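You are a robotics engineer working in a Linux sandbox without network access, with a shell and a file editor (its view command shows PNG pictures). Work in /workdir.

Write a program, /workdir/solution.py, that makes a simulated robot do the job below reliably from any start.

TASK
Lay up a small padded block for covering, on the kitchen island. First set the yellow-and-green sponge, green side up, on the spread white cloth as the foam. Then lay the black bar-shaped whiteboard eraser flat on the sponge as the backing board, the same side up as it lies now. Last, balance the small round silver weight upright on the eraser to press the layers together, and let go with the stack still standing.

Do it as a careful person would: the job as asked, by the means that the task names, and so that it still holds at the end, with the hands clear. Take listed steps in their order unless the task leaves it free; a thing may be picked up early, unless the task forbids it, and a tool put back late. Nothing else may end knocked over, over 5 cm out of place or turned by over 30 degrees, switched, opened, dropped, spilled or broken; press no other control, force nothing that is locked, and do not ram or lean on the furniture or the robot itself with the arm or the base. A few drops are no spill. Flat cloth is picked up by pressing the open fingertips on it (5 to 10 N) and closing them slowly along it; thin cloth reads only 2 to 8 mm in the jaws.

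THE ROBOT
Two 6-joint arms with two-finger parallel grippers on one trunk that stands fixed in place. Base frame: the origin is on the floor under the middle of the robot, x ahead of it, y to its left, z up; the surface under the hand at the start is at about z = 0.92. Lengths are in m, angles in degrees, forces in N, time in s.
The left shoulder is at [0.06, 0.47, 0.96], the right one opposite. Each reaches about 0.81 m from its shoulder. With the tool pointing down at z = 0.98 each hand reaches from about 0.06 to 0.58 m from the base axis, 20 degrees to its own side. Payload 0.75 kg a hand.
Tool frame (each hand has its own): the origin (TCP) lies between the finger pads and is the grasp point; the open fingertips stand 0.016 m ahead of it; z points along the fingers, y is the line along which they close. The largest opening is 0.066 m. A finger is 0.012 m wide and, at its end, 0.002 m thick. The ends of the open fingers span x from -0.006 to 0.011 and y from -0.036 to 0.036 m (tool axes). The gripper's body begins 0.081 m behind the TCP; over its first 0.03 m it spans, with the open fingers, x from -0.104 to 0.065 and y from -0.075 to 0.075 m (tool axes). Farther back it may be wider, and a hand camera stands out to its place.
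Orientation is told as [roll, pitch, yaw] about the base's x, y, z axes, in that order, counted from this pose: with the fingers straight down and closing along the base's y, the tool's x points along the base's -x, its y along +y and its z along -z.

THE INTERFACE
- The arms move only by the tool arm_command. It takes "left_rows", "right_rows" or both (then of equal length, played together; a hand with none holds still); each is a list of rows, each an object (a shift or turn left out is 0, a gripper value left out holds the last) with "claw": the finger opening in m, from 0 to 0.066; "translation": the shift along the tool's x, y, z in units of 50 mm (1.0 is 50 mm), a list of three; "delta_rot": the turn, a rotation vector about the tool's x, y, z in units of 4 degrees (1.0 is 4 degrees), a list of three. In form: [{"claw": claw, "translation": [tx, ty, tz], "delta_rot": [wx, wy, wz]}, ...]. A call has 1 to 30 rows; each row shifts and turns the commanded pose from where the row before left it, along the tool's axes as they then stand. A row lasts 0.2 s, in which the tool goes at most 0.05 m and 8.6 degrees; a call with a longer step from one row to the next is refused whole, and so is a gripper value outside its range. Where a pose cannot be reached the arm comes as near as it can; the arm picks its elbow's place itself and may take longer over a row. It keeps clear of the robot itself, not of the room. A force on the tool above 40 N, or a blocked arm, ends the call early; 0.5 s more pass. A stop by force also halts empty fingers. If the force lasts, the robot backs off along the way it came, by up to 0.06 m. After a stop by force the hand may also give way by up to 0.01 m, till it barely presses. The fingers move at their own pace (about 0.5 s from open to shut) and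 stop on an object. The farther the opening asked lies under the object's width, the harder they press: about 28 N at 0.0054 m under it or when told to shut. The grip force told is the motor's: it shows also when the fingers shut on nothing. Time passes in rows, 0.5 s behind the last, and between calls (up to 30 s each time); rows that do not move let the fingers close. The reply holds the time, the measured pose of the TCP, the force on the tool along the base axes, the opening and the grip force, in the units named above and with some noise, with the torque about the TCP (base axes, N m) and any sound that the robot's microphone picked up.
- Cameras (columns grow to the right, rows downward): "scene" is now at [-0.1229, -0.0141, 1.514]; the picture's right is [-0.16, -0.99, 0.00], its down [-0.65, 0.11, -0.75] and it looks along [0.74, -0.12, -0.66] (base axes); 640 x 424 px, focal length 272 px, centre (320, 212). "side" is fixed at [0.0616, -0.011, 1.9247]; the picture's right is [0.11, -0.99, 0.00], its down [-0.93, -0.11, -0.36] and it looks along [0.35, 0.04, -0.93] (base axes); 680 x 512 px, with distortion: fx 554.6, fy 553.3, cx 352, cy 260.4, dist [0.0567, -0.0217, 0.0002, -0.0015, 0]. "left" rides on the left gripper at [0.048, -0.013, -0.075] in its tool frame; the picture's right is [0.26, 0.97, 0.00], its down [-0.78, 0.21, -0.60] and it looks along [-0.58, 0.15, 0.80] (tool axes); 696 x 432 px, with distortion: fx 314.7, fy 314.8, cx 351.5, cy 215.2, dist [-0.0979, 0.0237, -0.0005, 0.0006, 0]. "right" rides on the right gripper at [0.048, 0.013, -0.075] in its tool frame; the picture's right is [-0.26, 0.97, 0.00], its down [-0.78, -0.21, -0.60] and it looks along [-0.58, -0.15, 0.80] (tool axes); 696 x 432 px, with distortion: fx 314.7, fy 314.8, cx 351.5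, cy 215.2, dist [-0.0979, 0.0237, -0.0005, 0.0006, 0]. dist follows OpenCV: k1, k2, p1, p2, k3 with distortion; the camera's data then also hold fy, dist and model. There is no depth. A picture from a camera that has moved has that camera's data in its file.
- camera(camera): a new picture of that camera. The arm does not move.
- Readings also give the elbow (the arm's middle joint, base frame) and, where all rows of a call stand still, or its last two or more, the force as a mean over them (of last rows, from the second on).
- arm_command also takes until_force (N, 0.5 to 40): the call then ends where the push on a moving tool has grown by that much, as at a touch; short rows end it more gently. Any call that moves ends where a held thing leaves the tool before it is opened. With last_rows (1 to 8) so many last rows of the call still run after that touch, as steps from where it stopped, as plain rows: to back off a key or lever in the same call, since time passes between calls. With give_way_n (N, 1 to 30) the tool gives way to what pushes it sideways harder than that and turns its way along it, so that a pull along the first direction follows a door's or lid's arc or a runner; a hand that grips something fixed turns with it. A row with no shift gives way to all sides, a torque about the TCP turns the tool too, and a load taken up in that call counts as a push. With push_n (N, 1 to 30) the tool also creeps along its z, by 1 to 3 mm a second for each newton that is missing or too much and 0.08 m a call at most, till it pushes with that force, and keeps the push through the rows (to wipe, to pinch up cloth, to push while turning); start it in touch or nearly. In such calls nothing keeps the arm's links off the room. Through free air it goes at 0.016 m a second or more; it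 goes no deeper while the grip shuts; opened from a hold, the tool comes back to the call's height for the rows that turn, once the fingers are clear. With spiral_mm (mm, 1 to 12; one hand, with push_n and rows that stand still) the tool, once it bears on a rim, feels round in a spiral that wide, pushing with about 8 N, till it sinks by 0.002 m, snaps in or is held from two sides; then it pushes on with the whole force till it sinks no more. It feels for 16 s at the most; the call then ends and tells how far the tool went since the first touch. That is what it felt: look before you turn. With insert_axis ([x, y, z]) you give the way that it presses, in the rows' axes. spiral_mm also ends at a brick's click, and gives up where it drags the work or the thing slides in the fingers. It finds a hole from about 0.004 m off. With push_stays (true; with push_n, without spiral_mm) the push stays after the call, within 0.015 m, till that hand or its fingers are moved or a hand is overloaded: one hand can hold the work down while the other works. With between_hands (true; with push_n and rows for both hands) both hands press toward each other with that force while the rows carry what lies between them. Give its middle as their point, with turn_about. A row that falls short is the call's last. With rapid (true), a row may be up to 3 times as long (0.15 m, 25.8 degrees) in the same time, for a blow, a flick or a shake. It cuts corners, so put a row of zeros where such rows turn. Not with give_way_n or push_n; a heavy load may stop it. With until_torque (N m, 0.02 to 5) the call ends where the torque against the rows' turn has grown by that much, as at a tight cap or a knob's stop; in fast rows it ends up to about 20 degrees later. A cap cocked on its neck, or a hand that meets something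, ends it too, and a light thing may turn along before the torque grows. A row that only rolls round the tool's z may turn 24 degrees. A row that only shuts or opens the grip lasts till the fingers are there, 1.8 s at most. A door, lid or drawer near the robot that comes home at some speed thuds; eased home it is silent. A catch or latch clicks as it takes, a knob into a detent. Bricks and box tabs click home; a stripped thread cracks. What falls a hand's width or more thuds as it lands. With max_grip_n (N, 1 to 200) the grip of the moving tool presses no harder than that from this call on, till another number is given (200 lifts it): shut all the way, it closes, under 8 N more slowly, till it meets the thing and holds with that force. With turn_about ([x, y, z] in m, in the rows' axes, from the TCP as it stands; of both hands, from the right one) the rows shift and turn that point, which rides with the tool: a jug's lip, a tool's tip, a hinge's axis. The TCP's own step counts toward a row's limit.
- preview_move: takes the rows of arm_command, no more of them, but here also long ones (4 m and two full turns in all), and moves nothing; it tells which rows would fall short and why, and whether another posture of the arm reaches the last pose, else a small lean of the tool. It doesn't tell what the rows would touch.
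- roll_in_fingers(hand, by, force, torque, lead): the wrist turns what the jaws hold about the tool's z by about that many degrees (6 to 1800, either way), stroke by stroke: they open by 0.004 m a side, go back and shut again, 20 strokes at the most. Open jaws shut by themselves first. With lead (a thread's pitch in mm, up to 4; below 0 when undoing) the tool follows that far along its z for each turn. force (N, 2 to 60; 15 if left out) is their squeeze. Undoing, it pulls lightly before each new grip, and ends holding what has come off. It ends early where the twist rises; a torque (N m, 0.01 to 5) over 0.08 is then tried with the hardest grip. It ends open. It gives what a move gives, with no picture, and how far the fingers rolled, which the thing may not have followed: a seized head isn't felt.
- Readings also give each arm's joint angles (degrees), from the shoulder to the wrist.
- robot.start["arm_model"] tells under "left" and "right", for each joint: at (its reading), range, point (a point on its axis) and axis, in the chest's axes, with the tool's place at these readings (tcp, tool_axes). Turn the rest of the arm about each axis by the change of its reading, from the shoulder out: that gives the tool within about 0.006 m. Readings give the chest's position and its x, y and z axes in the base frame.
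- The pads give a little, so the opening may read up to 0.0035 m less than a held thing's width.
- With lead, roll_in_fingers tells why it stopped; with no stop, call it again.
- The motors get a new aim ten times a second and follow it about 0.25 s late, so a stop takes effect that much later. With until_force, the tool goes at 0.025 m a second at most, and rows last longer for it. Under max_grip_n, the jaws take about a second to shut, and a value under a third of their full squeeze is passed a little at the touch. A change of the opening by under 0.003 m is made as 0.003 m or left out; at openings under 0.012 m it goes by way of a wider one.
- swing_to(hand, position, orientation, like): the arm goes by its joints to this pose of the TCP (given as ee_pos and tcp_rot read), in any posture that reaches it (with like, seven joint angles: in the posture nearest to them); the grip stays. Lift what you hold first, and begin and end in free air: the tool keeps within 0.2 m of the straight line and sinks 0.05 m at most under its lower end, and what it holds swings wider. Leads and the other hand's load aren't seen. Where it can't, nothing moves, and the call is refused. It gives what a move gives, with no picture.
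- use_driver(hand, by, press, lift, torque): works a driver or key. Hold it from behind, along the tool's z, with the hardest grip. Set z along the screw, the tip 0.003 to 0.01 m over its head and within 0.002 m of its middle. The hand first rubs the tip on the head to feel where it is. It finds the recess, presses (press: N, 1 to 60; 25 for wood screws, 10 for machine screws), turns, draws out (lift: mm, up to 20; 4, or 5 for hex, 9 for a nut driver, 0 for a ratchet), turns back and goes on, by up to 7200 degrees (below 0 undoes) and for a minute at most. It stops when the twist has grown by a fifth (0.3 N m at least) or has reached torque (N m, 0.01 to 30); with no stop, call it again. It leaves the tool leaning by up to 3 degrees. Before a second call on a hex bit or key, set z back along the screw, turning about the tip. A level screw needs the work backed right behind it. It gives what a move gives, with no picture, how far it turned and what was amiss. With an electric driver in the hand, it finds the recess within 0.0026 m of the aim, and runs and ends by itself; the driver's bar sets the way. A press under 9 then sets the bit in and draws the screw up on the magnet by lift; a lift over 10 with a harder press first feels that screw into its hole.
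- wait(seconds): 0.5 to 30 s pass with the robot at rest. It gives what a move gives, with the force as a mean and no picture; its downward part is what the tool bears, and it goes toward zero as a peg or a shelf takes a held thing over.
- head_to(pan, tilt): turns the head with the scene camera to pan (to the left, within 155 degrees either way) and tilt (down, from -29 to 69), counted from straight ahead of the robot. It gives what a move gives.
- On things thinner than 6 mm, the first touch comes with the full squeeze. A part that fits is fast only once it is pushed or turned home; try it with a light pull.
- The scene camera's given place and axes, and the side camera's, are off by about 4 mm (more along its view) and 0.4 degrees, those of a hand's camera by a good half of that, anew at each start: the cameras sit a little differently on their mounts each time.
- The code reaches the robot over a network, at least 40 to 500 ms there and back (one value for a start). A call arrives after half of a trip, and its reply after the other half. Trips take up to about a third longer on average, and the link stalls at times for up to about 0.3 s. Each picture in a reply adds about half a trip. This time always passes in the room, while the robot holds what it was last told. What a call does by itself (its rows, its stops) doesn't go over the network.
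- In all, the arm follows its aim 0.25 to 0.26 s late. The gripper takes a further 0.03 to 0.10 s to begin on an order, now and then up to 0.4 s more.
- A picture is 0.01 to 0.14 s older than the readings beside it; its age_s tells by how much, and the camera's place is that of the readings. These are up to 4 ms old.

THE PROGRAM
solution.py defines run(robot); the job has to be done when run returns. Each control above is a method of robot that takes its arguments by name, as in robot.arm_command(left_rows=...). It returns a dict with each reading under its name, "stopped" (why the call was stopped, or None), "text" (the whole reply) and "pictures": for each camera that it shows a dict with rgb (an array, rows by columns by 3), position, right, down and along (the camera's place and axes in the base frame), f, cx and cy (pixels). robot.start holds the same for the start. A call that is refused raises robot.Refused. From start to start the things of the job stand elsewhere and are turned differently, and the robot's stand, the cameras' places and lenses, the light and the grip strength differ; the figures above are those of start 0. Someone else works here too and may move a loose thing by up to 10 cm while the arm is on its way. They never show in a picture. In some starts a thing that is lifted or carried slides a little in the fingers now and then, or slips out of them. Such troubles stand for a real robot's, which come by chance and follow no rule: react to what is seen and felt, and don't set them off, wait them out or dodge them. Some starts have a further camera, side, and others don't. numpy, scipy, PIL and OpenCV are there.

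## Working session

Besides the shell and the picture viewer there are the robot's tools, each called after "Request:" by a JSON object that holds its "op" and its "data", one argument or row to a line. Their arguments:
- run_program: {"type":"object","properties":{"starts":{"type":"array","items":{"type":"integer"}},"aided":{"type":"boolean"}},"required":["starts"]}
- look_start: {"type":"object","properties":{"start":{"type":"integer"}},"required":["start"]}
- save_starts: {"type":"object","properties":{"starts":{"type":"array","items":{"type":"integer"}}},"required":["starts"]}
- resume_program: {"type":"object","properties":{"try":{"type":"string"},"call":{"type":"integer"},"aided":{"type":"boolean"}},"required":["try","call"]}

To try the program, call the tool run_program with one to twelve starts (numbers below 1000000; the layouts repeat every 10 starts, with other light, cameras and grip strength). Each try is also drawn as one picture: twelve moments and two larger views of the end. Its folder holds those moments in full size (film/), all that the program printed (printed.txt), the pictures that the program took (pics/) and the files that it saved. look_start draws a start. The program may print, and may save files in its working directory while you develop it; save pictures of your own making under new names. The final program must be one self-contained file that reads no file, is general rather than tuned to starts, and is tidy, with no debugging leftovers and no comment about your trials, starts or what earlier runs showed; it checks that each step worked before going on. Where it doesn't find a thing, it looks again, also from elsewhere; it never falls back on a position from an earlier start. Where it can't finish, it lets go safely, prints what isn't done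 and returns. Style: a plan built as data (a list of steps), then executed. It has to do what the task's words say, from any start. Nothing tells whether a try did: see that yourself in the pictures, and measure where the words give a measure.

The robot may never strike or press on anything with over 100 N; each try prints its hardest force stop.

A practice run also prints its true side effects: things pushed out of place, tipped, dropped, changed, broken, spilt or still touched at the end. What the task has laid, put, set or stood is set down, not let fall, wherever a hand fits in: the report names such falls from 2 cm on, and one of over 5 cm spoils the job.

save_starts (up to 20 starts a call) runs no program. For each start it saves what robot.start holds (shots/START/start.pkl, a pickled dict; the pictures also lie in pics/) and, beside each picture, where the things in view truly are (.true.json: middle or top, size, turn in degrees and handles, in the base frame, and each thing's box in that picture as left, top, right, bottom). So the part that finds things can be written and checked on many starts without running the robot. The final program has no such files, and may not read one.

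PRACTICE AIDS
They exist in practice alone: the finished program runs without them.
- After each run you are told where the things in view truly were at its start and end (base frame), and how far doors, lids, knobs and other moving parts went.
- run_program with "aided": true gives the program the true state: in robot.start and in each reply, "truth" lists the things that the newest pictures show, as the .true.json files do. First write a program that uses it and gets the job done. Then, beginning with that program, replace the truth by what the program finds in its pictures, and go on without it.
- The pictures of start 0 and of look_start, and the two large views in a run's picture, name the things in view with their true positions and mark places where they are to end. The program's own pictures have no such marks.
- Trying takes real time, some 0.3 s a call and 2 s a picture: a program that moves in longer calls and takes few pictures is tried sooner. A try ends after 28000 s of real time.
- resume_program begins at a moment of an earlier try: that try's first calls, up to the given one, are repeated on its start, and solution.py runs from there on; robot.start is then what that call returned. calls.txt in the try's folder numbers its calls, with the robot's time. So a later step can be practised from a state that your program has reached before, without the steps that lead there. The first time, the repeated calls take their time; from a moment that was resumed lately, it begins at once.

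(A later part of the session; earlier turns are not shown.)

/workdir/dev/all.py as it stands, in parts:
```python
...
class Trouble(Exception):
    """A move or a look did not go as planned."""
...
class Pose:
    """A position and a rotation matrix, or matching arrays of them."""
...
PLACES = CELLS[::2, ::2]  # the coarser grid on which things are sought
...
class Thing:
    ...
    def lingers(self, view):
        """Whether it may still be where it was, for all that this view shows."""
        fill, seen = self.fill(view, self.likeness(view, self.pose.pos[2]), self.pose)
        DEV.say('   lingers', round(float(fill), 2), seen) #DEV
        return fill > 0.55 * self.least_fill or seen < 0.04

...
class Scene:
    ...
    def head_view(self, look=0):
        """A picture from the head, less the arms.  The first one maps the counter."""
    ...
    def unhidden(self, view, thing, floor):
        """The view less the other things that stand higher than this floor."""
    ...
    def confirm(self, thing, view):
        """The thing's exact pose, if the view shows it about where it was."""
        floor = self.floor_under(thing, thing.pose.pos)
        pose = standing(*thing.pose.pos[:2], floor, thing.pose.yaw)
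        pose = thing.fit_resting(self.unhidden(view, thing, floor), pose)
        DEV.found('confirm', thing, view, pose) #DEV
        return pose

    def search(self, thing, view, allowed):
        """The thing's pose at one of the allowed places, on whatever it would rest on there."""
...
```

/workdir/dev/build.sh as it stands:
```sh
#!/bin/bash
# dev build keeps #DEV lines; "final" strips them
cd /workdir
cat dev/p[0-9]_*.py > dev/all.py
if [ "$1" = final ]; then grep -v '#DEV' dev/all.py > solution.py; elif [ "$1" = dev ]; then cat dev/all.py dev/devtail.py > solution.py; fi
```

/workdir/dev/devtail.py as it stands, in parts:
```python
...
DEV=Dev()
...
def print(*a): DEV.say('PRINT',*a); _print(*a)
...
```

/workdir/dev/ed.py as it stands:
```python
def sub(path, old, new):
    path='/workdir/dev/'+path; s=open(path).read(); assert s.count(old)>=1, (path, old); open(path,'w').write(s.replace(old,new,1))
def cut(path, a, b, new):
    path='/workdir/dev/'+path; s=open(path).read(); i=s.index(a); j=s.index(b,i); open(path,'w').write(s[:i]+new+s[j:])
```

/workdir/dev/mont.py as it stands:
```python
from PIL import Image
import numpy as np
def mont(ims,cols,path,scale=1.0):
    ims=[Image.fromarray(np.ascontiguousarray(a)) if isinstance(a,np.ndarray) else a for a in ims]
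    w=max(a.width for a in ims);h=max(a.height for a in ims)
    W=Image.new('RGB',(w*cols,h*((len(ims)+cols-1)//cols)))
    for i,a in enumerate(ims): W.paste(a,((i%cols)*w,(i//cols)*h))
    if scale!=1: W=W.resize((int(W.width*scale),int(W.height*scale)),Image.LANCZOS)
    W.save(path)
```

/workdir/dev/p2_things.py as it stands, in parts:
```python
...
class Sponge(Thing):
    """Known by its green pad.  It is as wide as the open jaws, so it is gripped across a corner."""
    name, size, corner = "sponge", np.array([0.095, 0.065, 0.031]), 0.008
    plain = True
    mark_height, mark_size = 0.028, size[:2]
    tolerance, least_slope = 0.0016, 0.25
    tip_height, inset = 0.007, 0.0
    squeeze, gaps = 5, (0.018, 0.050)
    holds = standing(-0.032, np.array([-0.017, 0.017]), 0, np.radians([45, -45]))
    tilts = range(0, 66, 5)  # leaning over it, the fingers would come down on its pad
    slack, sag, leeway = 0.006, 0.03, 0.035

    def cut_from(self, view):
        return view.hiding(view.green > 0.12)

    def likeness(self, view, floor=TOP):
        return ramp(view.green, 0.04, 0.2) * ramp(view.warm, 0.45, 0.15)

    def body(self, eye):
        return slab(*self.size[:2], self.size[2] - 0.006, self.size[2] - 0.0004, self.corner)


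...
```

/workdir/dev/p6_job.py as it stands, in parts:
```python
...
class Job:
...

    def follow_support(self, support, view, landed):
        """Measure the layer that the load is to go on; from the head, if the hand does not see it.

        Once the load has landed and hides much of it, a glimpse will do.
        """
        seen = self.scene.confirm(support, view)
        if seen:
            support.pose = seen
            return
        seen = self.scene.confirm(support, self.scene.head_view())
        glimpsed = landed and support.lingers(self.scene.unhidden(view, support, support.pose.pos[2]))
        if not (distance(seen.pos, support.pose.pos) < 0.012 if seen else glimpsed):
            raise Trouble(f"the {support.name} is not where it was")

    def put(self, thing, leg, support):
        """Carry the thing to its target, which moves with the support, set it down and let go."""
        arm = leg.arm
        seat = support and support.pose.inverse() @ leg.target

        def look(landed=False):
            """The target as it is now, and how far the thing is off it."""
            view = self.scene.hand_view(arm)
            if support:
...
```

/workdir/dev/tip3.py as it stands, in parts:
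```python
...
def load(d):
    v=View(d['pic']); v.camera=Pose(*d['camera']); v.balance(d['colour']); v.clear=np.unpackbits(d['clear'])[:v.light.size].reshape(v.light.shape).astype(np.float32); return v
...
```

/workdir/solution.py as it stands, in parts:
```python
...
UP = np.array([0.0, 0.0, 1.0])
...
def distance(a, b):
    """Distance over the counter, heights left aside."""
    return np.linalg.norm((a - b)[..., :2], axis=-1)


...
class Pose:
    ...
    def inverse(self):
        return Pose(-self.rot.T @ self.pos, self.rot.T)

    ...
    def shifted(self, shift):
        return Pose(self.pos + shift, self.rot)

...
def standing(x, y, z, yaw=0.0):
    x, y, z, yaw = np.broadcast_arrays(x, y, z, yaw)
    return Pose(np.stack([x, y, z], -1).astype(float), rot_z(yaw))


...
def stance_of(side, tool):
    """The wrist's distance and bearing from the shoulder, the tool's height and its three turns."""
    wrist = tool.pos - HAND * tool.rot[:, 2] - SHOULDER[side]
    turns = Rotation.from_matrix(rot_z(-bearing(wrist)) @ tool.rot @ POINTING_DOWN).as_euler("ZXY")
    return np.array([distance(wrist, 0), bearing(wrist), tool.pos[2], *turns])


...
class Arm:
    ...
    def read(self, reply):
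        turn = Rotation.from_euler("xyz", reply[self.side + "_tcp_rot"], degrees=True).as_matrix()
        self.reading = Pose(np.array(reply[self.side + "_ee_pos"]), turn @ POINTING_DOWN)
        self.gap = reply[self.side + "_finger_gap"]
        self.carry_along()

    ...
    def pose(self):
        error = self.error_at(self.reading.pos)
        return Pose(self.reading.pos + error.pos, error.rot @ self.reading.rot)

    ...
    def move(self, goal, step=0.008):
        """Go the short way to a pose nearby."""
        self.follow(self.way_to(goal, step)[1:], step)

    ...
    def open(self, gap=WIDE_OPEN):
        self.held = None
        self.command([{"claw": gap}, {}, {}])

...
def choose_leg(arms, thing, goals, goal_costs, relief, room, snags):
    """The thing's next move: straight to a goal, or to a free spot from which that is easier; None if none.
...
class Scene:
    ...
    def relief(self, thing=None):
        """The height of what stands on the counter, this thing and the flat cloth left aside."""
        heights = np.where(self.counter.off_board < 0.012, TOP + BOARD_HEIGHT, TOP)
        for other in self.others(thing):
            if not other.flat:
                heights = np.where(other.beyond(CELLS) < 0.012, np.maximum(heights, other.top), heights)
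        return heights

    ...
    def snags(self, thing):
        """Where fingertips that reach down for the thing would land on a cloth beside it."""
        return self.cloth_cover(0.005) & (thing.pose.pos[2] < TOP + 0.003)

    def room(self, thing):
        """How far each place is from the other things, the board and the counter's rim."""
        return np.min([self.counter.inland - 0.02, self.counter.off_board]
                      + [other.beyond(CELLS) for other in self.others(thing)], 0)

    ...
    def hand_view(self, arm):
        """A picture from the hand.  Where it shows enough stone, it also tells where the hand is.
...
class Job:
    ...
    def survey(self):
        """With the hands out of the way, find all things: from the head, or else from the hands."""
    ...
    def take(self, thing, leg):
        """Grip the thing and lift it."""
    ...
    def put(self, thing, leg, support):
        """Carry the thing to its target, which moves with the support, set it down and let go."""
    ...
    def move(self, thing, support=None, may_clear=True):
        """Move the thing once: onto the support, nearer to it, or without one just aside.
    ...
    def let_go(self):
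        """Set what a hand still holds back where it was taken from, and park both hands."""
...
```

View /workdir/pics/m0.png

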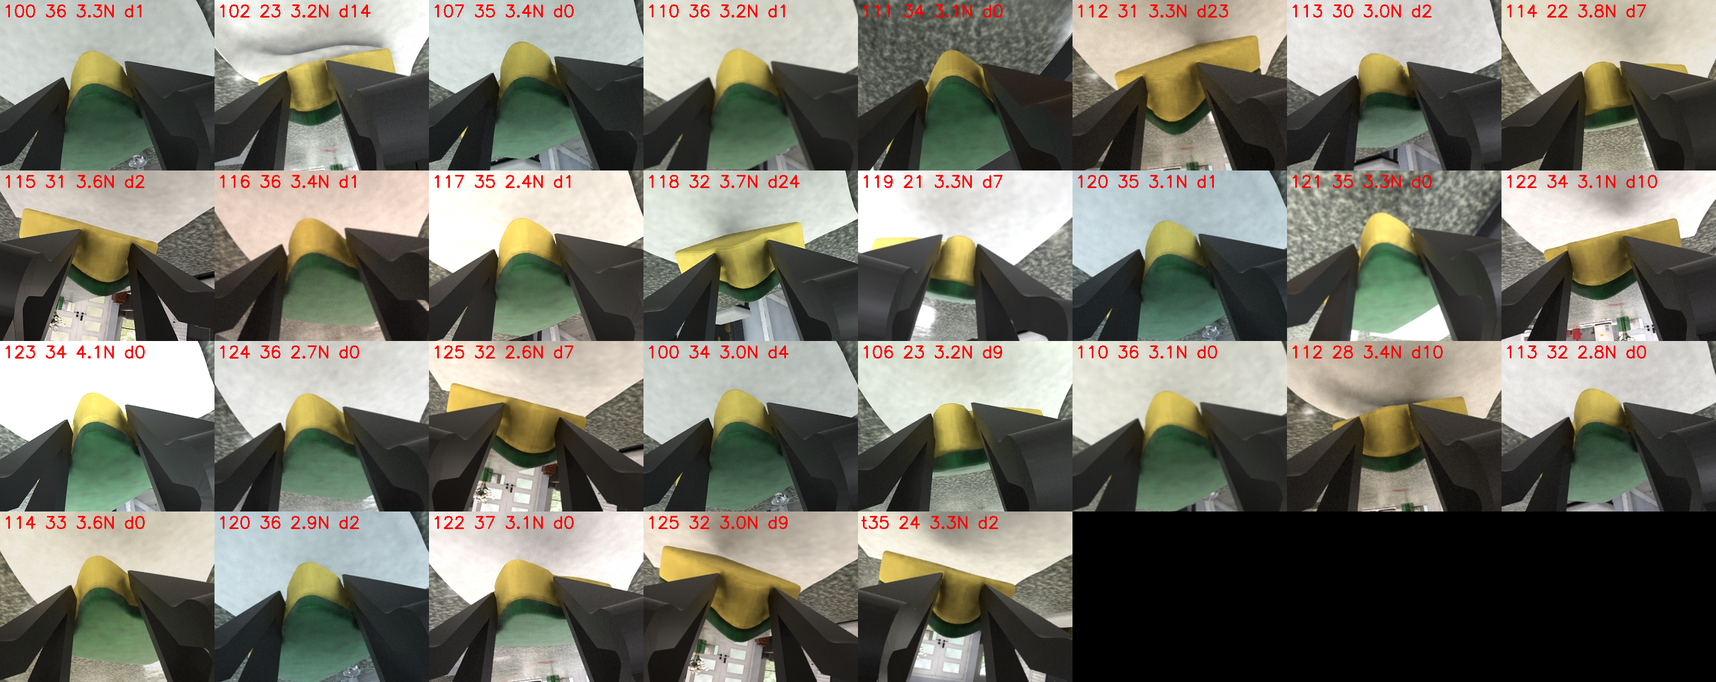

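```bash
cd /workdir; python - <<'E'
import pickle
log=pickle.load(open('runs/046_start125/log.pkl','rb'))
print([e for e in log if e.get('held')=='sponge'][1]['truth']['sponge'])
E
cat > dev/exp_sponge.py <<'E'

VARIANTS=[(5,0.0,0.007),(10,0.0,0.007),(18,0.0,0.007),(5,0.005,0.007),(10,0.005,0.007),(10,0.009,0.007),(5,0.0,0.004)]
def _run(robot):
    job=Job(robot); sp=job.things['sponge']; cl=job.things['cloth']; out=[]
    for N,inset,th in VARIANTS:
        try:
            job.survey()
            sp.squeeze,sp.inset,sp.tip_height=N,inset,th; sp.gaps=(0.012,0.06)
            goals,costs=job.goals(sp,cl); sc=job.scene
            leg=choose_leg(job.arms,sp,goals,costs,sc.relief(sp),sc.room(sp),sc.snags(sp)); DEV.leg(sp,leg)
            t0=np.array(DEV.truth['sponge']['centre'])
            job.take(sp,leg); arm=leg.arm; g0=arm.gap
            t1=np.array(DEV.truth['sponge']['centre'])
            up=arm.pose.shifted(0.045*UP); arm.move(up)
            arm.move(up.shifted(np.array([-0.06,0.0,0])),0.02); arm.move(up,0.02)
            sc.hand_view(arm); t=DEV.truth['sponge']
            tilt=np.degrees(stance_of(arm.side,leg.source@leg.grip)[5])
            out.append(f"N{N} in{inset*1000:.0f} th{th*1000:.0f} tilt{tilt:.0f} gap {g0*1000:.0f}>{arm.gap*1000:.0f} drop {(sp.pose.pos[2]+0.0155-t['centre'][2])*1000:.0f} low {(t['foot_top_z'][0]-sp.pose.pos[2])*1000:.0f}")
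            arm.among_things=True
            arm.move((leg.source@arm.grip.inverse()).shifted(-0.002*UP),0.004); arm.open(); sp.pose=leg.source
        except Trouble as e: out.append(f'N{N} in{inset*1000:.0f} T:{e}')
    job.survey()
    print('\n'.join(out))
E
dev/build.sh dev; cat dev/exp_sponge.py >> solution.py
```

```text
{'name': 'sponge', 'centre': [0.518, 0.116, 0.972], 'corners': [[0.569, 0.109, 0.95], [0.508, 0.166, 0.99], [0.468, 0.12, 0.992], [0.522, 0.064, 0.955]], 'top_z': 1.013}
```

Request:
{"op": "run_program", "data": {
  "starts": [128,132,135,130],
  "aided": true
}}

```text
start 128: the program ran to its end; ended at 34 s after 19 calls; force stops 0; side effects: sponge is still touched; picture: runs/049_start128/film.png
truly, at the start (base frame, m): sponge middle [0.659, -0.318, 0.936]; dish cloth middle [0.523, -0.082, 0.923], its own corners [[0.41, 0.007, 0.924], [0.431, -0.189, 0.923], [0.629, -0.168, 0.923], [0.607, 0.028, 0.923]], 100% lying open; whiteboard eraser middle [0.36, -0.333, 0.933], turned 86.0 degrees; napkin weight middle [0.538, 0.102, 0.933], turned -80.0 degrees; squeezed lime wedge middle [0.666, -0.52, 0.952], turned -90.0 degrees; squeezed lime wedge middle [0.696, -0.58, 0.952], turned -40.0 degrees; butcher block board middle [0.626, -0.645, 0.932], turned -90.0 degrees; squeezed lime wedge middle [0.666, -0.64, 0.952], turned 10.0 degrees
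truly, at the end (base frame, m): sponge middle [0.645, -0.312, 1.004]; dish cloth middle [0.523, -0.082, 0.923], its own corners [[0.41, 0.007, 0.924], [0.431, -0.189, 0.923], [0.629, -0.168, 0.923], [0.607, 0.028, 0.923]], 100% lying open; whiteboard eraser middle [0.36, -0.333, 0.933], turned 86.0 degrees; napkin weight middle [0.538, 0.102, 0.933], turned -80.0 degrees; squeezed lime wedge middle [0.666, -0.52, 0.952], turned -90.0 degrees; squeezed lime wedge middle [0.696, -0.58, 0.952], turned -40.0 degrees; squeezed lime wedge middle [0.666, -0.64, 0.952], turned 10.0 degrees; butcher block board middle [0.626, -0.645, 0.932], turned -90.0 degrees
Traceback (most recent call last):
  File "solution.py", line 1493, in run
    try: _run(Spy(robot))
         ~~~~^^^^^^^^^^^^
  File "solution.py", line 1515, in _run
    out.append(f"N{N} in{inset*1000:.0f} th{th*1000:.0f} tilt{tilt:.0f} gap {g0*1000:.0f}>{arm.gap*1000:.0f} drop {(sp.pose.pos[2]+0.0155-t['centre'][2])*1000:.0f} low {(t['foot_top_z'][0]-sp.pose.pos[2])*1000:.0f}")
                                                                                                                                                                          ~^^^^^^^^^^^^^^
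KeyError: 'foot_top_z'

start 132: the program ran to its end; ended at 33 s after 17 calls; force stops 0; side effects: sponge is still touched; picture: runs/049_start132/film.png
truly, at the start (base frame, m): sponge middle [0.692, -0.238, 0.936]; dish cloth middle [0.523, -0.082, 0.923], its own corners [[0.41, 0.007, 0.924], [0.431, -0.189, 0.923], [0.629, -0.168, 0.923], [0.607, 0.028, 0.923]], 100% lying open; whiteboard eraser middle [0.41, -0.315, 0.933], turned -113.0 degrees; napkin weight middle [0.685, 0.109, 0.933], turned -160.0 degrees
truly, at the end (base frame, m): sponge middle [0.674, -0.243, 1.002]; dish cloth middle [0.523, -0.082, 0.923], its own corners [[0.41, 0.007, 0.924], [0.431, -0.189, 0.923], [0.629, -0.168, 0.923], [0.607, 0.028, 0.923]], 100% lying open; whiteboard eraser middle [0.41, -0.315, 0.933], turned -113.0 degrees; napkin weight middle [0.685, 0.109, 0.933], turned -160.0 degrees; squeezed lime wedge middle [0.647, -0.52, 0.952], turned -90.0 degrees; squeezed lime wedge middle [0.677, -0.58, 0.952], turned -40.0 degrees; squeezed lime wedge middle [0.647, -0.64, 0.952], turned 10.0 degrees; butcher block board middle [0.607, -0.645, 0.932], turned -90.0 degrees
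Traceback (most recent call last):
  File "solution.py", line 1493, in run
    try: _run(Spy(robot))
         ~~~~^^^^^^^^^^^^
  File "solution.py", line 1515, in _run
    out.append(f"N{N} in{inset*1000:.0f} th{th*1000:.0f} tilt{tilt:.0f} gap {g0*1000:.0f}>{arm.gap*1000:.0f} drop {(sp.pose.pos[2]+0.0155-t['centre'][2])*1000:.0f} low {(t['foot_top_z'][0]-sp.pose.pos[2])*1000:.0f}")
                                                                                                                                                                          ~^^^^^^^^^^^^^^
KeyError: 'foot_top_z'

start 135: the program ran to its end; ended at 36 s after 17 calls; force stops 0; side effects: sponge is still touched; picture: runs/049_start135/film.png
truly, at the start (base frame, m): sponge middle [0.486, -0.102, 0.936]; dish cloth middle [0.523, 0.118, 0.923], its own corners [[0.41, 0.207, 0.924], [0.431, 0.011, 0.923], [0.629, 0.032, 0.923], [0.607, 0.228, 0.923]], 100% lying open; whiteboard eraser middle [0.334, -0.087, 0.933], turned -107.0 degrees; napkin weight middle [0.373, 0.166, 0.933], turned -56.0 degrees; butcher block board middle [0.402, -0.445, 0.932], turned -90.0 degrees; squeezed lime wedge middle [0.442, -0.44, 0.952], turned 10.0 degrees; squeezed lime wedge middle [0.472, -0.38, 0.952], turned -40.0 degrees; squeezed lime wedge middle [0.442, -0.32, 0.952], turned -90.0 degrees
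truly, at the end (base frame, m): sponge middle [0.471, -0.094, 1.001]; dish cloth middle [0.523, 0.118, 0.923], its own corners [[0.41, 0.207, 0.924], [0.431, 0.011, 0.923], [0.629, 0.032, 0.923], [0.607, 0.228, 0.923]], 100% lying open; whiteboard eraser middle [0.334, -0.087, 0.933], turned -107.0 degrees; napkin weight middle [0.373, 0.166, 0.933], turned -56.0 degrees; squeezed lime wedge middle [0.442, -0.32, 0.952], turned -90.0 degrees; butcher block board middle [0.402, -0.445, 0.932], turned -90.0 degrees; squeezed lime wedge middle [0.442, -0.44, 0.952], turned 10.0 degrees; squeezed lime wedge middle [0.472, -0.38, 0.952], turned -40.0 degrees
truly, parts that move: island top drawer slides from 0 (shut) to 450 (open) mm: 0 at the start, 0 to 0 on the way, 0 at the end
Traceback (most recent call last):
  File "solution.py", line 1493, in run
    try: _run(Spy(robot))
         ~~~~^^^^^^^^^^^^
  File "solution.py", line 1515, in _run
    out.append(f"N{N} in{inset*1000:.0f} th{th*1000:.0f} tilt{tilt:.0f} gap {g0*1000:.0f}>{arm.gap*1000:.0f} drop {(sp.pose.pos[2]+0.0155-t['centre'][2])*1000:.0f} low {(t['foot_top_z'][0]-sp.pose.pos[2])*1000:.0f}")
                                                                                                                                                                          ~^^^^^^^^^^^^^^
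KeyError: 'foot_top_z'

start 130: the program ran to its end; ended at 29 s after 17 calls; force stops 0; side effects: sponge is still touched; picture: runs/049_start130/film.png
truly, at the start (base frame, m): sponge middle [0.491, -0.319, 0.936]; dish cloth middle [0.523, -0.132, 0.923], its own corners [[0.41, -0.043, 0.924], [0.431, -0.239, 0.923], [0.629, -0.218, 0.923], [0.607, -0.022, 0.923]], 100% lying open; whiteboard eraser middle [0.37, -0.307, 0.933], turned -72.0 degrees; napkin weight middle [0.588, 0.063, 0.933], turned -139.0 degrees; squeezed lime wedge middle [0.537, -0.57, 0.952], turned -90.0 degrees
truly, at the end (base frame, m): sponge middle [0.484, -0.32, 1.004]; dish cloth middle [0.523, -0.132, 0.923], its own corners [[0.41, -0.043, 0.924], [0.431, -0.239, 0.923], [0.629, -0.218, 0.923], [0.607, -0.022, 0.923]], 100% lying open; whiteboard eraser middle [0.37, -0.307, 0.933], turned -72.0 degrees; napkin weight middle [0.588, 0.063, 0.933], turned -139.0 degrees; squeezed lime wedge middle [0.537, -0.57, 0.952], turned -90.0 degrees; squeezed lime wedge middle [0.567, -0.63, 0.952], turned -40.0 degrees; squeezed lime wedge middle [0.537, -0.69, 0.952], turned 10.0 degrees; butcher block board middle [0.497, -0.695, 0.932], turned -90.0 degrees
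Traceback (most recent call last):
  File "solution.py", line 1493, in run
    try: _run(Spy(robot))
         ~~~~^^^^^^^^^^^^
  File "solution.py", line 1515, in _run
    out.append(f"N{N} in{inset*1000:.0f} th{th*1000:.0f} tilt{tilt:.0f} gap {g0*1000:.0f}>{arm.gap*1000:.0f} drop {(sp.pose.pos[2]+0.0155-t['centre'][2])*1000:.0f} low {(t['foot_top_z'][0]-sp.pose.pos[2])*1000:.0f}")
                                                                                                                                                                          ~^^^^^^^^^^^^^^
KeyError: 'foot_top_z'
```

```bash
cd /workdir; python - <<'E'
s=open('dev/exp_sponge.py').read()
s=s.replace("""drop {(sp.pose.pos[2]+0.0155-t['centre'][2])*1000:.0f} low {(t['foot_top_z'][0]-sp.pose.pos[2])*1000:.0f}""","""hang {np.ptp(np.array(t['corners'])[:,2])*1000:.0f} z {t['centre'][2]}""")
open('dev/exp_sponge.py','w').write(s)
E
dev/build.sh dev; cat dev/exp_sponge.py >> solution.py
```

```text
(no output)
```

Request:
{"op": "run_program", "data": {
  "starts": [128,132,135],
  "aided": true
}}

```text
start 128: the program ran to its end; ended at 311 s after 146 calls; force stops 0; side effects: none; picture: runs/050_start128/film.png
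truly, at the start (base frame, m): sponge middle [0.659, -0.318, 0.936]; dish cloth middle [0.523, -0.082, 0.923], its own corners [[0.41, 0.007, 0.924], [0.431, -0.189, 0.923], [0.629, -0.168, 0.923], [0.607, 0.028, 0.923]], 100% lying open; whiteboard eraser middle [0.36, -0.333, 0.933], turned 86.0 degrees; napkin weight middle [0.538, 0.102, 0.933], turned -80.0 degrees; squeezed lime wedge middle [0.666, -0.52, 0.952], turned -90.0 degrees; squeezed lime wedge middle [0.696, -0.58, 0.952], turned -40.0 degrees; butcher block board middle [0.626, -0.645, 0.932], turned -90.0 degrees; squeezed lime wedge middle [0.666, -0.64, 0.952], turned 10.0 degrees
truly, at the end (base frame, m): sponge middle [0.676, -0.326, 0.936]; dish cloth middle [0.523, -0.082, 0.923], its own corners [[0.41, 0.007, 0.924], [0.431, -0.189, 0.923], [0.629, -0.168, 0.923], [0.607, 0.028, 0.923]], 100% lying open; whiteboard eraser middle [0.36, -0.333, 0.933], turned 86.0 degrees; napkin weight middle [0.538, 0.102, 0.933], turned -80.0 degrees; butcher block board middle [0.626, -0.645, 0.932], turned -90.0 degrees; squeezed lime wedge middle [0.666, -0.64, 0.952], turned 10.0 degrees; squeezed lime wedge middle [0.666, -0.52, 0.952], turned -90.0 degrees
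N5 in0 th7 tilt-25 gap 26>26 hang 22 z 1.006
N10 in0 th7 tilt-30 gap 14>14 hang 21 z 1.012
N18 in0 th7 tilt-30 gap 13>13 hang 22 z 1.007
N5 in5 th7 tilt-30 gap 31>31 hang 23 z 1.007
N10 in5 th7 tilt-30 gap 20>19 hang 20 z 1.006
N10 in9 th7 tilt-30 gap 20>20 hang 23 z 1.011
N5 in0 th4 tilt-30 gap 35>35 hang 18 z 1.007

start 132: the program ran to its end; ended at 163 s after 76 calls; force stops 0; side effects: sponge tipped; sponge was dropped, not set down; sponge was let fall 14 cm into its place; picture: runs/050_start132/film.png
truly, at the start (base frame, m): sponge middle [0.692, -0.238, 0.936]; dish cloth middle [0.523, -0.082, 0.923], its own corners [[0.41, 0.007, 0.924], [0.431, -0.189, 0.923], [0.629, -0.168, 0.923], [0.607, 0.028, 0.923]], 100% lying open; whiteboard eraser middle [0.41, -0.315, 0.933], turned -113.0 degrees; napkin weight middle [0.685, 0.109, 0.933], turned -160.0 degrees
truly, at the end (base frame, m): sponge middle [0.257, -0.681, 0.953]; dish cloth middle [0.523, -0.082, 0.923], its own corners [[0.41, 0.007, 0.924], [0.431, -0.189, 0.923], [0.629, -0.168, 0.923], [0.607, 0.028, 0.923]], 100% lying open; whiteboard eraser middle [0.41, -0.315, 0.933], turned -113.0 degrees; napkin weight middle [0.685, 0.109, 0.933], turned -160.0 degrees; butcher block board middle [0.607, -0.645, 0.932], turned -90.0 degrees; squeezed lime wedge middle [0.647, -0.64, 0.952], turned 10.0 degrees; squeezed lime wedge middle [0.647, -0.52, 0.952], turned -90.0 degrees; squeezed lime wedge middle [0.677, -0.58, 0.952], turned -40.0 degrees
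Traceback (most recent call last):
  File "solution.py", line 1493, in run
    try: _run(Spy(robot))
         ~~~~^^^^^^^^^^^^
  File "solution.py", line 1507, in _run
    leg=choose_leg(job.arms,sp,goals,costs,sc.relief(sp),sc.room(sp),sc.snags(sp)); DEV.leg(sp,leg)
                                                                     ~~~~~~~~^^^^
  File "solution.py", line 1013, in snags
    return self.cloth_cover(0.005) & (thing.pose.pos[2] < TOP + 0.003)
                                      ^^^^^^^^^^^^^^
AttributeError: 'NoneType' object has no attribute 'pos'

start 135: the program ran to its end; ended at 173 s after 75 calls; force stops 0; side effects: sponge tipped; sponge on the floor; sponge was dropped, not set down; picture: runs/050_start135/film.png
truly, at the start (base frame, m): sponge middle [0.486, -0.102, 0.936]; dish cloth middle [0.523, 0.118, 0.923], its own corners [[0.41, 0.207, 0.924], [0.431, 0.011, 0.923], [0.629, 0.032, 0.923], [0.607, 0.228, 0.923]], 100% lying open; whiteboard eraser middle [0.334, -0.087, 0.933], turned -107.0 degrees; napkin weight middle [0.373, 0.166, 0.933], turned -56.0 degrees; butcher block board middle [0.402, -0.445, 0.932], turned -90.0 degrees; squeezed lime wedge middle [0.442, -0.44, 0.952], turned 10.0 degrees; squeezed lime wedge middle [0.472, -0.38, 0.952], turned -40.0 degrees; squeezed lime wedge middle [0.442, -0.32, 0.952], turned -90.0 degrees
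truly, at the end (base frame, m): sponge middle [0.01, 0.657, 0.016]; dish cloth middle [0.523, 0.118, 0.923], its own corners [[0.41, 0.207, 0.924], [0.431, 0.011, 0.923], [0.629, 0.032, 0.923], [0.607, 0.228, 0.923]], 100% lying open; whiteboard eraser middle [0.334, -0.087, 0.933], turned -107.0 degrees; napkin weight middle [0.373, 0.166, 0.933], turned -56.0 degrees; butcher block board middle [0.402, -0.445, 0.932], turned -90.0 degrees; squeezed lime wedge middle [0.442, -0.44, 0.952], turned 10.0 degrees; squeezed lime wedge middle [0.472, -0.38, 0.952], turned -40.0 degrees; squeezed lime wedge middle [0.442, -0.32, 0.952], turned -90.0 degrees
truly, parts that move: island top drawer slides from 0 (shut) to 450 (open) mm: 0 at the start, 0 to 0 on the way, 0 at the end
Traceback (most recent call last):
  File "solution.py", line 1493, in run
    try: _run(Spy(robot))
         ~~~~^^^^^^^^^^^^
  File "solution.py", line 1507, in _run
    leg=choose_leg(job.arms,sp,goals,costs,sc.relief(sp),sc.room(sp),sc.snags(sp)); DEV.leg(sp,leg)
                                                                     ~~~~~~~~^^^^
  File "solution.py", line 1013, in snags
    return self.cloth_cover(0.005) & (thing.pose.pos[2] < TOP + 0.003)
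                                      ^^^^^^^^^^^^^^
AttributeError: 'NoneType' object has no attribute 'pos'
```

```bash
cd /workdir; for s in 132 135; do grep -E 'LEG|^gap|head|sponge' runs/050_start$s/dev.txt | grep -E 'LEG|^gap|#.*head' | cut -c1-110; done; python - <<'E'
import sys,pickle,cv2,numpy as np; sys.path.insert(0,'dev')
from mont import mont
ims=[]
for s in (132,135):
    log=pickle.load(open(f'runs/050_start{s}/log.pkl','rb'))
    hs=[i for i,e in enumerate(log) if e.get('held')=='sponge']
    for i in hs[-8:]:
        e=log[i]; a=e['pic']['rgb'][20:330,170:560].copy(); t=e['truth']['sponge']
        cv2.putText(a,f"{s} #{e['n']} g{e['gap']*1000:.0f} h{np.ptp(np.array(t['corners'])[:,2])*1000:.0f}",(5,30),0,1,(255,0,0),2); ims.append(a)
    while len(ims)%8: ims.append(np.zeros_like(a))
mont(ims,8,'pics/m0.png',0.55)
E
```

```text
#1 head 0
LEG sponge stack right cost 0.93 yaw/roll/tilt [  4.5   0.  -30. ] -> [-37.3   0.  -30. ] to [521.5 -75.3 924.
gap 0.0338 3.3 offset [ 0.6 -0.5 -0.7] after [ 3.2 -0.9  0.3]
#7 head 0
LEG sponge stack right cost 0.90 yaw/roll/tilt [  4.5   0.  -30. ] -> [-37.3   0.  -30. ] to [521.5 -75.3 924.
gap 0.0205 6.8 offset [ 0.1 -1.3 -0.1] after [ 2.4 -3.1  1.4]
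#13 head 0
LEG sponge stack right cost 0.92 yaw/roll/tilt [  4.5   0.  -30. ] -> [-37.3   0.  -30. ] to [521.5 -75.3 924.
gap 0.0133 15.0 offset [ 0.2 -1.7  0.6] after [ 1.9 -2.8  1.8]
#18 head 0
#19 head 1
#20 head 2
#1 head 0
LEG sponge stack left cost 2.11 yaw/roll/tilt [ 29.3   0.  -45. ] -> [ 60.5   0.  -45. ] to [531.5 120.3 925. 
gap 0.0331 3.5 offset [-0.4  0.4 -1.1] after [1.1 2.  0.8]
#7 head 0
LEG sponge stack left cost 2.14 yaw/roll/tilt [ 29.3   0.  -45. ] -> [ 60.5   0.  -45. ] to [531.5 120.3 925. 
gap 0.0194 7.4 offset [0.6 0.1 0.2] after [ 2.5  0.2 -0.1]
#13 head 0
LEG sponge stack left cost 2.15 yaw/roll/tilt [ 29.3   0.  -45. ] -> [ 60.5   0.  -45. ] to [531.5 120.3 925. 
gap 0.0126 15.6 offset [ 0.3 -0.1 -1.2] after [ 2.   0.7 -1.1]
#17 head 0
#18 head 1
#19 head 2
```

View /workdir/pics/m0.png

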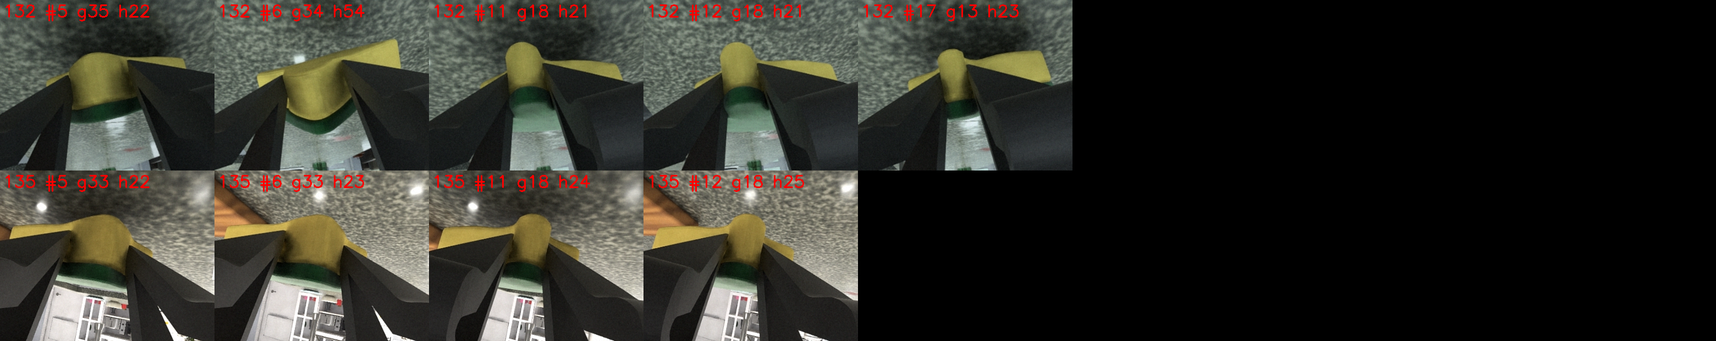

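```bash
cd /workdir; cat > dev/exp_sponge.py <<'E'

VARIANTS=[(7.5,0.009),(5,0.009),(7.5,0.009),(10,0.012)]
def _run(robot):
    job=Job(robot); sp=job.things['sponge']; cl=job.things['cloth']; out=[]; sc=job.scene
    job.survey(); home=sp.pose
    for N,inset in VARIANTS:
      for back in (0,1):
        try:
            sp.squeeze,sp.inset=N,inset; sp.gaps=(0.012,0.06)
            goals,costs=(home@standing(0,0,0,sp.ways),np.zeros(2)) if back else job.goals(sp,cl)
            leg=choose_leg(job.arms,sp,goals,costs,sc.relief(sp),sc.room(sp),sc.snags(sp)); DEV.leg(sp,leg)
            c0=np.array(DEV.truth['dish cloth']['centre']); n0=len(DEV.log)
            job.take(sp,leg); arm=leg.arm; g0=arm.gap; looks=len(DEV.log)-n0
            job.put(sp,leg,None)
            hs=[e for e in DEV.log[n0:] if e.get('held')=='sponge']
            hang=[round(np.ptp(np.array(e['truth']['sponge']['corners'])[:,2])*1000) for e in hs]
            job.survey()
            tilt=np.degrees(stance_of(arm.side,leg.source@leg.grip)[5])
            out.append(f"N{N} in{inset*1000:.0f} b{back} tilt{tilt:.0f} gap {g0*1000:.0f}>{hs[1]['gap']*1000:.0f} hang {hang} looks {looks} cloth {np.linalg.norm(c0-DEV.truth['dish cloth']['centre'])*1000:.0f} miss {distance(sp.pose.pos,leg.target.pos)*1000:.0f}")
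        except Trouble as e:
            out.append(f'N{N} in{inset*1000:.0f} T:{e}'); job.let_go(); job.survey()
    print('\n'.join(out))
E
dev/build.sh dev; cat dev/exp_sponge.py >> solution.py
```

```text
(no output)
```

Request:
{"op": "run_program", "data": {
  "starts": [128,132,135,129],
  "aided": true
}}

```text
start 128: the program ran to its end; ended at 356 s after 169 calls; force stops 0; side effects: none; picture: runs/051_start128/film.png
truly, at the start (base frame, m): sponge middle [0.659, -0.318, 0.936]; dish cloth middle [0.523, -0.082, 0.923], its own corners [[0.41, 0.007, 0.924], [0.431, -0.189, 0.923], [0.629, -0.168, 0.923], [0.607, 0.028, 0.923]], 100% lying open; whiteboard eraser middle [0.36, -0.333, 0.933], turned 86.0 degrees; napkin weight middle [0.538, 0.102, 0.933], turned -80.0 degrees; squeezed lime wedge middle [0.666, -0.52, 0.952], turned -90.0 degrees; squeezed lime wedge middle [0.696, -0.58, 0.952], turned -40.0 degrees; butcher block board middle [0.626, -0.645, 0.932], turned -90.0 degrees; squeezed lime wedge middle [0.666, -0.64, 0.952], turned 10.0 degrees
truly, at the end (base frame, m): sponge middle [0.666, -0.318, 0.936]; dish cloth middle [0.518, -0.086, 0.923], its own corners [[0.407, 0.004, 0.924], [0.426, -0.192, 0.923], [0.623, -0.174, 0.923], [0.604, 0.022, 0.923]], 100% lying open; whiteboard eraser middle [0.36, -0.333, 0.933], turned 86.0 degrees; napkin weight middle [0.538, 0.102, 0.933], turned -80.0 degrees; butcher block board middle [0.626, -0.645, 0.932], turned -90.0 degrees; squeezed lime wedge middle [0.666, -0.64, 0.952], turned 10.0 degrees; squeezed lime wedge middle [0.666, -0.52, 0.952], turned -90.0 degrees
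N7.5 in9 b0 tilt-30 gap 28>28 hang [22, 21, 25] looks 5 cloth 0 miss 4
N7.5 in9 b1 tilt-30 gap 28>28 hang [24, 23, 25] looks 4 cloth 3 miss 2
N5 in9 b0 tilt-30 gap 37>37 hang [25, 22, 26] looks 6 cloth 0 miss 1
N5 in9 b1 tilt-30 gap 35>35 hang [25, 24, 25] looks 4 cloth 1 miss 3
N7.5 in9 b0 tilt-30 gap 29>28 hang [24, 23, 24] looks 5 cloth 0 miss 2
N7.5 in9 b1 tilt-30 gap 28>28 hang [21, 23, 25] looks 4 cloth 2 miss 3
N10 in12 b0 tilt-35 gap 20>19 hang [16, 14, 23] looks 5 cloth 1 miss 5
N10 in12 b1 tilt-30 gap 20>20 hang [23, 23, 25] looks 5 cloth 3 miss 4

start 132: the program ran to its end; ended at 346 s after 162 calls; force stops 0; side effects: none; picture: runs/051_start132/film.png
truly, at the start (base frame, m): sponge middle [0.692, -0.238, 0.936]; dish cloth middle [0.523, -0.082, 0.923], its own corners [[0.41, 0.007, 0.924], [0.431, -0.189, 0.923], [0.629, -0.168, 0.923], [0.607, 0.028, 0.923]], 100% lying open; whiteboard eraser middle [0.41, -0.315, 0.933], turned -113.0 degrees; napkin weight middle [0.685, 0.109, 0.933], turned -160.0 degrees
truly, at the end (base frame, m): sponge middle [0.699, -0.242, 0.936]; dish cloth middle [0.532, -0.079, 0.923], its own corners [[0.417, 0.008, 0.924], [0.442, -0.188, 0.923], [0.639, -0.163, 0.923], [0.614, 0.032, 0.923]], 100% lying open; whiteboard eraser middle [0.41, -0.315, 0.933], turned -113.0 degrees; napkin weight middle [0.685, 0.109, 0.933], turned -160.0 degrees; butcher block board middle [0.607, -0.645, 0.932], turned -90.0 degrees; squeezed lime wedge middle [0.647, -0.64, 0.952], turned 10.0 degrees; squeezed lime wedge middle [0.647, -0.52, 0.952], turned -90.0 degrees; squeezed lime wedge middle [0.677, -0.58, 0.952], turned -40.0 degrees
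truly, parts that move: faucet lever turns from 0 (shut) to 50 (open) degrees: 0 at the start, 0 to 0 on the way, 0 at the end
N7.5 in9 b0 tilt-30 gap 24>24 hang [23, 23, 24] looks 4 cloth 0 miss 5
N7.5 in9 b1 tilt-30 gap 30>23 hang [17, 12, 19] looks 4 cloth 2 miss 5
N5 in9 b0 tilt-30 gap 34>34 hang [24, 23, 26] looks 4 cloth 0 miss 3
N5 in9 b1 tilt-30 gap 35>35 hang [25, 25, 24] looks 4 cloth 2 miss 6
N7.5 in9 b0 tilt-30 gap 24>26 hang [24, 32, 13] looks 4 cloth 13 miss 5
N7.5 in9 b1 tilt-30 gap 24>24 hang [24, 24, 15] looks 4 cloth 1 miss 9
N10 in12 b0 tilt-35 gap 19>18 hang [18, 17, 23] looks 4 cloth 2 miss 7
N10 in12 b1 tilt-30 gap 23>20 hang [25, 24, 23] looks 4 cloth 0 miss 6

start 135: the program ran to its end; ended at 361 s after 166 calls; force stops 0; side effects: none; picture: runs/051_start135/film.png
truly, at the start (base frame, m): sponge middle [0.486, -0.102, 0.936]; dish cloth middle [0.523, 0.118, 0.923], its own corners [[0.41, 0.207, 0.924], [0.431, 0.011, 0.923], [0.629, 0.032, 0.923], [0.607, 0.228, 0.923]], 100% lying open; whiteboard eraser middle [0.334, -0.087, 0.933], turned -107.0 degrees; napkin weight middle [0.373, 0.166, 0.933], turned -56.0 degrees; butcher block board middle [0.402, -0.445, 0.932], turned -90.0 degrees; squeezed lime wedge middle [0.442, -0.44, 0.952], turned 10.0 degrees; squeezed lime wedge middle [0.472, -0.38, 0.952], turned -40.0 degrees; squeezed lime wedge middle [0.442, -0.32, 0.952], turned -90.0 degrees
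truly, at the end (base frame, m): sponge middle [0.492, -0.098, 0.936]; dish cloth middle [0.523, 0.118, 0.923], its own corners [[0.41, 0.207, 0.924], [0.431, 0.011, 0.923], [0.629, 0.032, 0.923], [0.607, 0.228, 0.923]], 100% lying open; whiteboard eraser middle [0.334, -0.087, 0.933], turned -107.0 degrees; napkin weight middle [0.373, 0.166, 0.933], turned -56.0 degrees; butcher block board middle [0.402, -0.445, 0.932], turned -90.0 degrees; squeezed lime wedge middle [0.442, -0.44, 0.952], turned 10.0 degrees; squeezed lime wedge middle [0.472, -0.38, 0.952], turned -40.0 degrees; squeezed lime wedge middle [0.442, -0.32, 0.952], turned -90.0 degrees
truly, parts that move: island top drawer slides from 0 (shut) to 450 (open) mm: 0 at the start, 0 to 0 on the way, 0 at the end
N7.5 in9 b0 tilt-15 gap 28>28 hang [20, 20, 25] looks 4 cloth 0 miss 5
N7.5 in9 b1 tilt-15 gap 28>28 hang [19, 20, 25] looks 4 cloth 0 miss 4
N5 in9 b0 tilt-10 gap 36>36 hang [28, 16, 24] looks 5 cloth 0 miss 4
N5 in9 b1 tilt-15 gap 35>35 hang [21, 21, 24] looks 4 cloth 0 miss 1
N7.5 in9 b0 tilt-10 gap 28>28 hang [16, 16, 24] looks 5 cloth 0 miss 4
N7.5 in9 b1 tilt-15 gap 28>28 hang [20, 21, 24] looks 5 cloth 0 miss 4
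N10 in12 b0 tilt-10 gap 20>20 hang [19, 18, 23] looks 4 cloth 0 miss 5
N10 in12 b1 tilt-15 gap 20>20 hang [22, 22, 25] looks 6 cloth 0 miss 5

start 129: the program ran to its end; ended at 361 s after 163 calls; force stops 0; side effects: none; picture: runs/051_start129/film.png
truly, at the start (base frame, m): sponge middle [0.46, -0.014, 0.936]; dish cloth middle [0.573, 0.168, 0.923], its own corners [[0.46, 0.257, 0.924], [0.481, 0.061, 0.923], [0.679, 0.082, 0.923], [0.657, 0.278, 0.923]], 100% lying open; whiteboard eraser middle [0.333, -0.071, 0.933], turned 121.0 degrees; napkin weight middle [0.392, 0.202, 0.933], turned -61.0 degrees; butcher block board middle [0.441, -0.395, 0.932], turned -90.0 degrees; squeezed lime wedge middle [0.481, -0.39, 0.952], turned 10.0 degrees; squeezed lime wedge middle [0.511, -0.33, 0.952], turned -40.0 degrees
truly, at the end (base frame, m): sponge middle [0.464, -0.015, 0.936]; dish cloth middle [0.562, 0.177, 0.923], its own corners [[0.46, 0.277, 0.924], [0.46, 0.081, 0.923], [0.658, 0.08, 0.923], [0.658, 0.277, 0.923]], 100% lying open; whiteboard eraser middle [0.333, -0.071, 0.933], turned 121.0 degrees; napkin weight middle [0.392, 0.202, 0.933], turned -61.0 degrees; butcher block board middle [0.441, -0.395, 0.932], turned -90.0 degrees; squeezed lime wedge middle [0.481, -0.39, 0.952], turned 10.0 degrees; squeezed lime wedge middle [0.511, -0.33, 0.952], turned -40.0 degrees; squeezed lime wedge middle [0.481, -0.27, 0.952], turned -90.0 degrees
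N7.5 in9 b0 tilt-25 gap 29>29 hang [23, 23, 22] looks 4 cloth 1 miss 3
N7.5 in9 b1 tilt-20 gap 28>28 hang [23, 23, 25] looks 4 cloth 5 miss 2
N5 in9 b0 tilt-25 gap 34>34 hang [24, 24, 24] looks 4 cloth 1 miss 4
N5 in9 b1 tilt-20 gap 31>31 hang [23, 23, 24] looks 4 cloth 4 miss 2
N7.5 in9 b0 tilt-25 gap 29>29 hang [24, 25, 24] looks 4 cloth 1 miss 1
N7.5 in9 b1 tilt-20 gap 29>29 hang [23, 23, 25] looks 5 cloth 3 miss 2
N10 in12 b0 tilt-25 gap 21>21 hang [25, 24, 21] looks 4 cloth 0 miss 3
N10 in12 b1 tilt-20 gap 20>20 hang [20, 18, 25] looks 6 cloth 2 miss 2
```

```bash
cd /workdir/dev; python - <<'E'
from ed import *
sub('p2_things.py','''    tip_height, inset = 0.007, 0.0
    squeeze, gaps = 5, (0.018, 0.050)''','''    tip_height, inset = 0.007, 0.009
    squeeze, gaps = 6.5, (0.018, 0.050)''')
E
cd ..; dev/build.sh dev; cat > dev/tsp.py <<'E'
from tw import *
rows=[]
for run in sorted(glob.glob('/workdir/runs/04[0-7]_*')):
    try: log=pickle.load(open(run+'/log.pkl','rb'))
    except Exception: continue
    out=[]
    for e,nx in zip(log,log[1:]):
        if e.get('held')!='eraser' or 'sponge' not in e['things'] or 'sponge' not in nx['things']: continue
        s0,s1,er=Pose(*e['things']['sponge']),Pose(*nx['things']['sponge']),Pose(*e['things']['eraser'])
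        if distance(er.pos,s0.pos)>0.03 or er.pos[2]<0.95: continue
        off=er.pos-e['truth']['whiteboard eraser']['centre']; ts=np.array(e['truth']['sponge']['centre'])
        f=lambda s:(s.rot.T@(s.pos-ts-off))[:2]*1000
        if not out: out.append(f(s0))
        out.append(f(s1))
    if out: print(run[-12:],' '.join(f'({a:.0f},{b:.0f})' for a,b in out))
E
cd dev; python tsp.py
```

```text
041_start100 (1,-0) (3,1) (2,0) (0,-0) (-1,-0)
041_start102 (0,-2) (0,-1) (4,-1) (-0,-0) (1,-0)
041_start107 (0,1) (0,-0) (0,0) (2,-0)
042_start110 (0,-0) (3,-1) (2,-1) (3,2) (4,1) (3,1) (-1,-0) (-1,-0)
042_start111 (-2,1) (-2,1) (-2,2) (-2,1) (-5,0) (1,-0) (3,1) (1,1)
042_start112 (0,-3) (0,-0) (0,0) (-1,-0) (-1,0) (-1,-0) (1,-1) (1,-0)
042_start113 (1,2) (0,-0) (-1,0) (0,1) (-1,-1) (1,-1) (0,-1)
043_start114 (0,-2) (0,-1) (-0,-1) (0,-1)
043_start115 (0,2) (2,0) (3,-1) (1,-0) (1,-0)
043_start116 (1,0) (1,0) (0,0) (3,17) (-1,1) (-1,0) (-0,-1)
043_start117 (1,-1) (2,0) (0,0) (0,-0) (-0,1)
043_start118 (4,-1) (1,-1) (1,-1) (-0,-1)
043_start119 (2,2) (2,1) (0,1) (0,-0)
043_start120 (0,1) (1,1) (0,-0) (0,-1)
043_start121 (1,-1) (1,-0) (1,-0) (0,1)
043_start122 (1,-1) (1,-0) (-0,0) (-0,0)
043_start123 (2,0) (3,-1) (0,-1) (0,0) (-1,-0)
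043_start124 (1,0) (1,1) (1,-0) (1,0)
046_start100 (0,0) (3,1) (2,1) (8,18) (-0,0) (-1,0) (-0,0)
046_start106 (1,-1) (1,-0) (0,-0) (0,-0)
046_start110 (0,1) (3,1) (2,0) (-0,0) (-0,0)
046_start112 (2,-3) (2,2) (2,0) (-6,47) (2,1) (2,1) (1,-1)
046_start113 (2,1) (1,-0) (-0,-0) (0,-1)
046_start114 (-1,-0) (-1,-0) (-1,-0) (1,-0)
046_start120 (-1,1) (-1,1) (-1,1) (1,-0)
046_start122 (1,-1) (0,-0) (1,-1) (-1,-1)
046_start125 (0,1) (-2,0) (1,0) (5,-0) (12,-0) (14,0) (16,0) (19,0)
/046_start35 (1,1) (1,0) (0,-0) (0,0)
047_start125 (0,2) (0,1) (1,0) (1,0)
```

```bash
cd /workdir/dev; python - <<'E'
from ed import *
cut('p6_job.py','''    def follow_support(''','''    def put(''','''    def follow_support(self, support, view, landed):
        """Measure the layer that the load is to go on; from the head, if the hand does not see it.

        The load hides its ends, so the hand corrects it only crosswise.  Once the load has landed
        and hides much of it, a glimpse will do, unless it shows somewhere else.
        """
        scene, was = self.scene, support.pose.pos
        seen = scene.confirm(support, view)
        if seen:
            along = seen.rot[:, 0]
            support.pose = seen.shifted(along * (along @ (was - seen.pos)))
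            return
        overview = scene.head_view()
        seen = scene.confirm(support, overview) or scene.search(support, overview, distance(PLACES, was) < 0.16)
        glimpsed = landed and support.lingers(scene.unhidden(view, support, was[2]))
        if not (distance(seen.pos, was) < 0.012 if seen else glimpsed):
            raise Trouble(f"the {support.name} is not where it was")

''')
E
cd ..; dev/build.sh dev; python -c "import solution"
```

```text
(no output)
```

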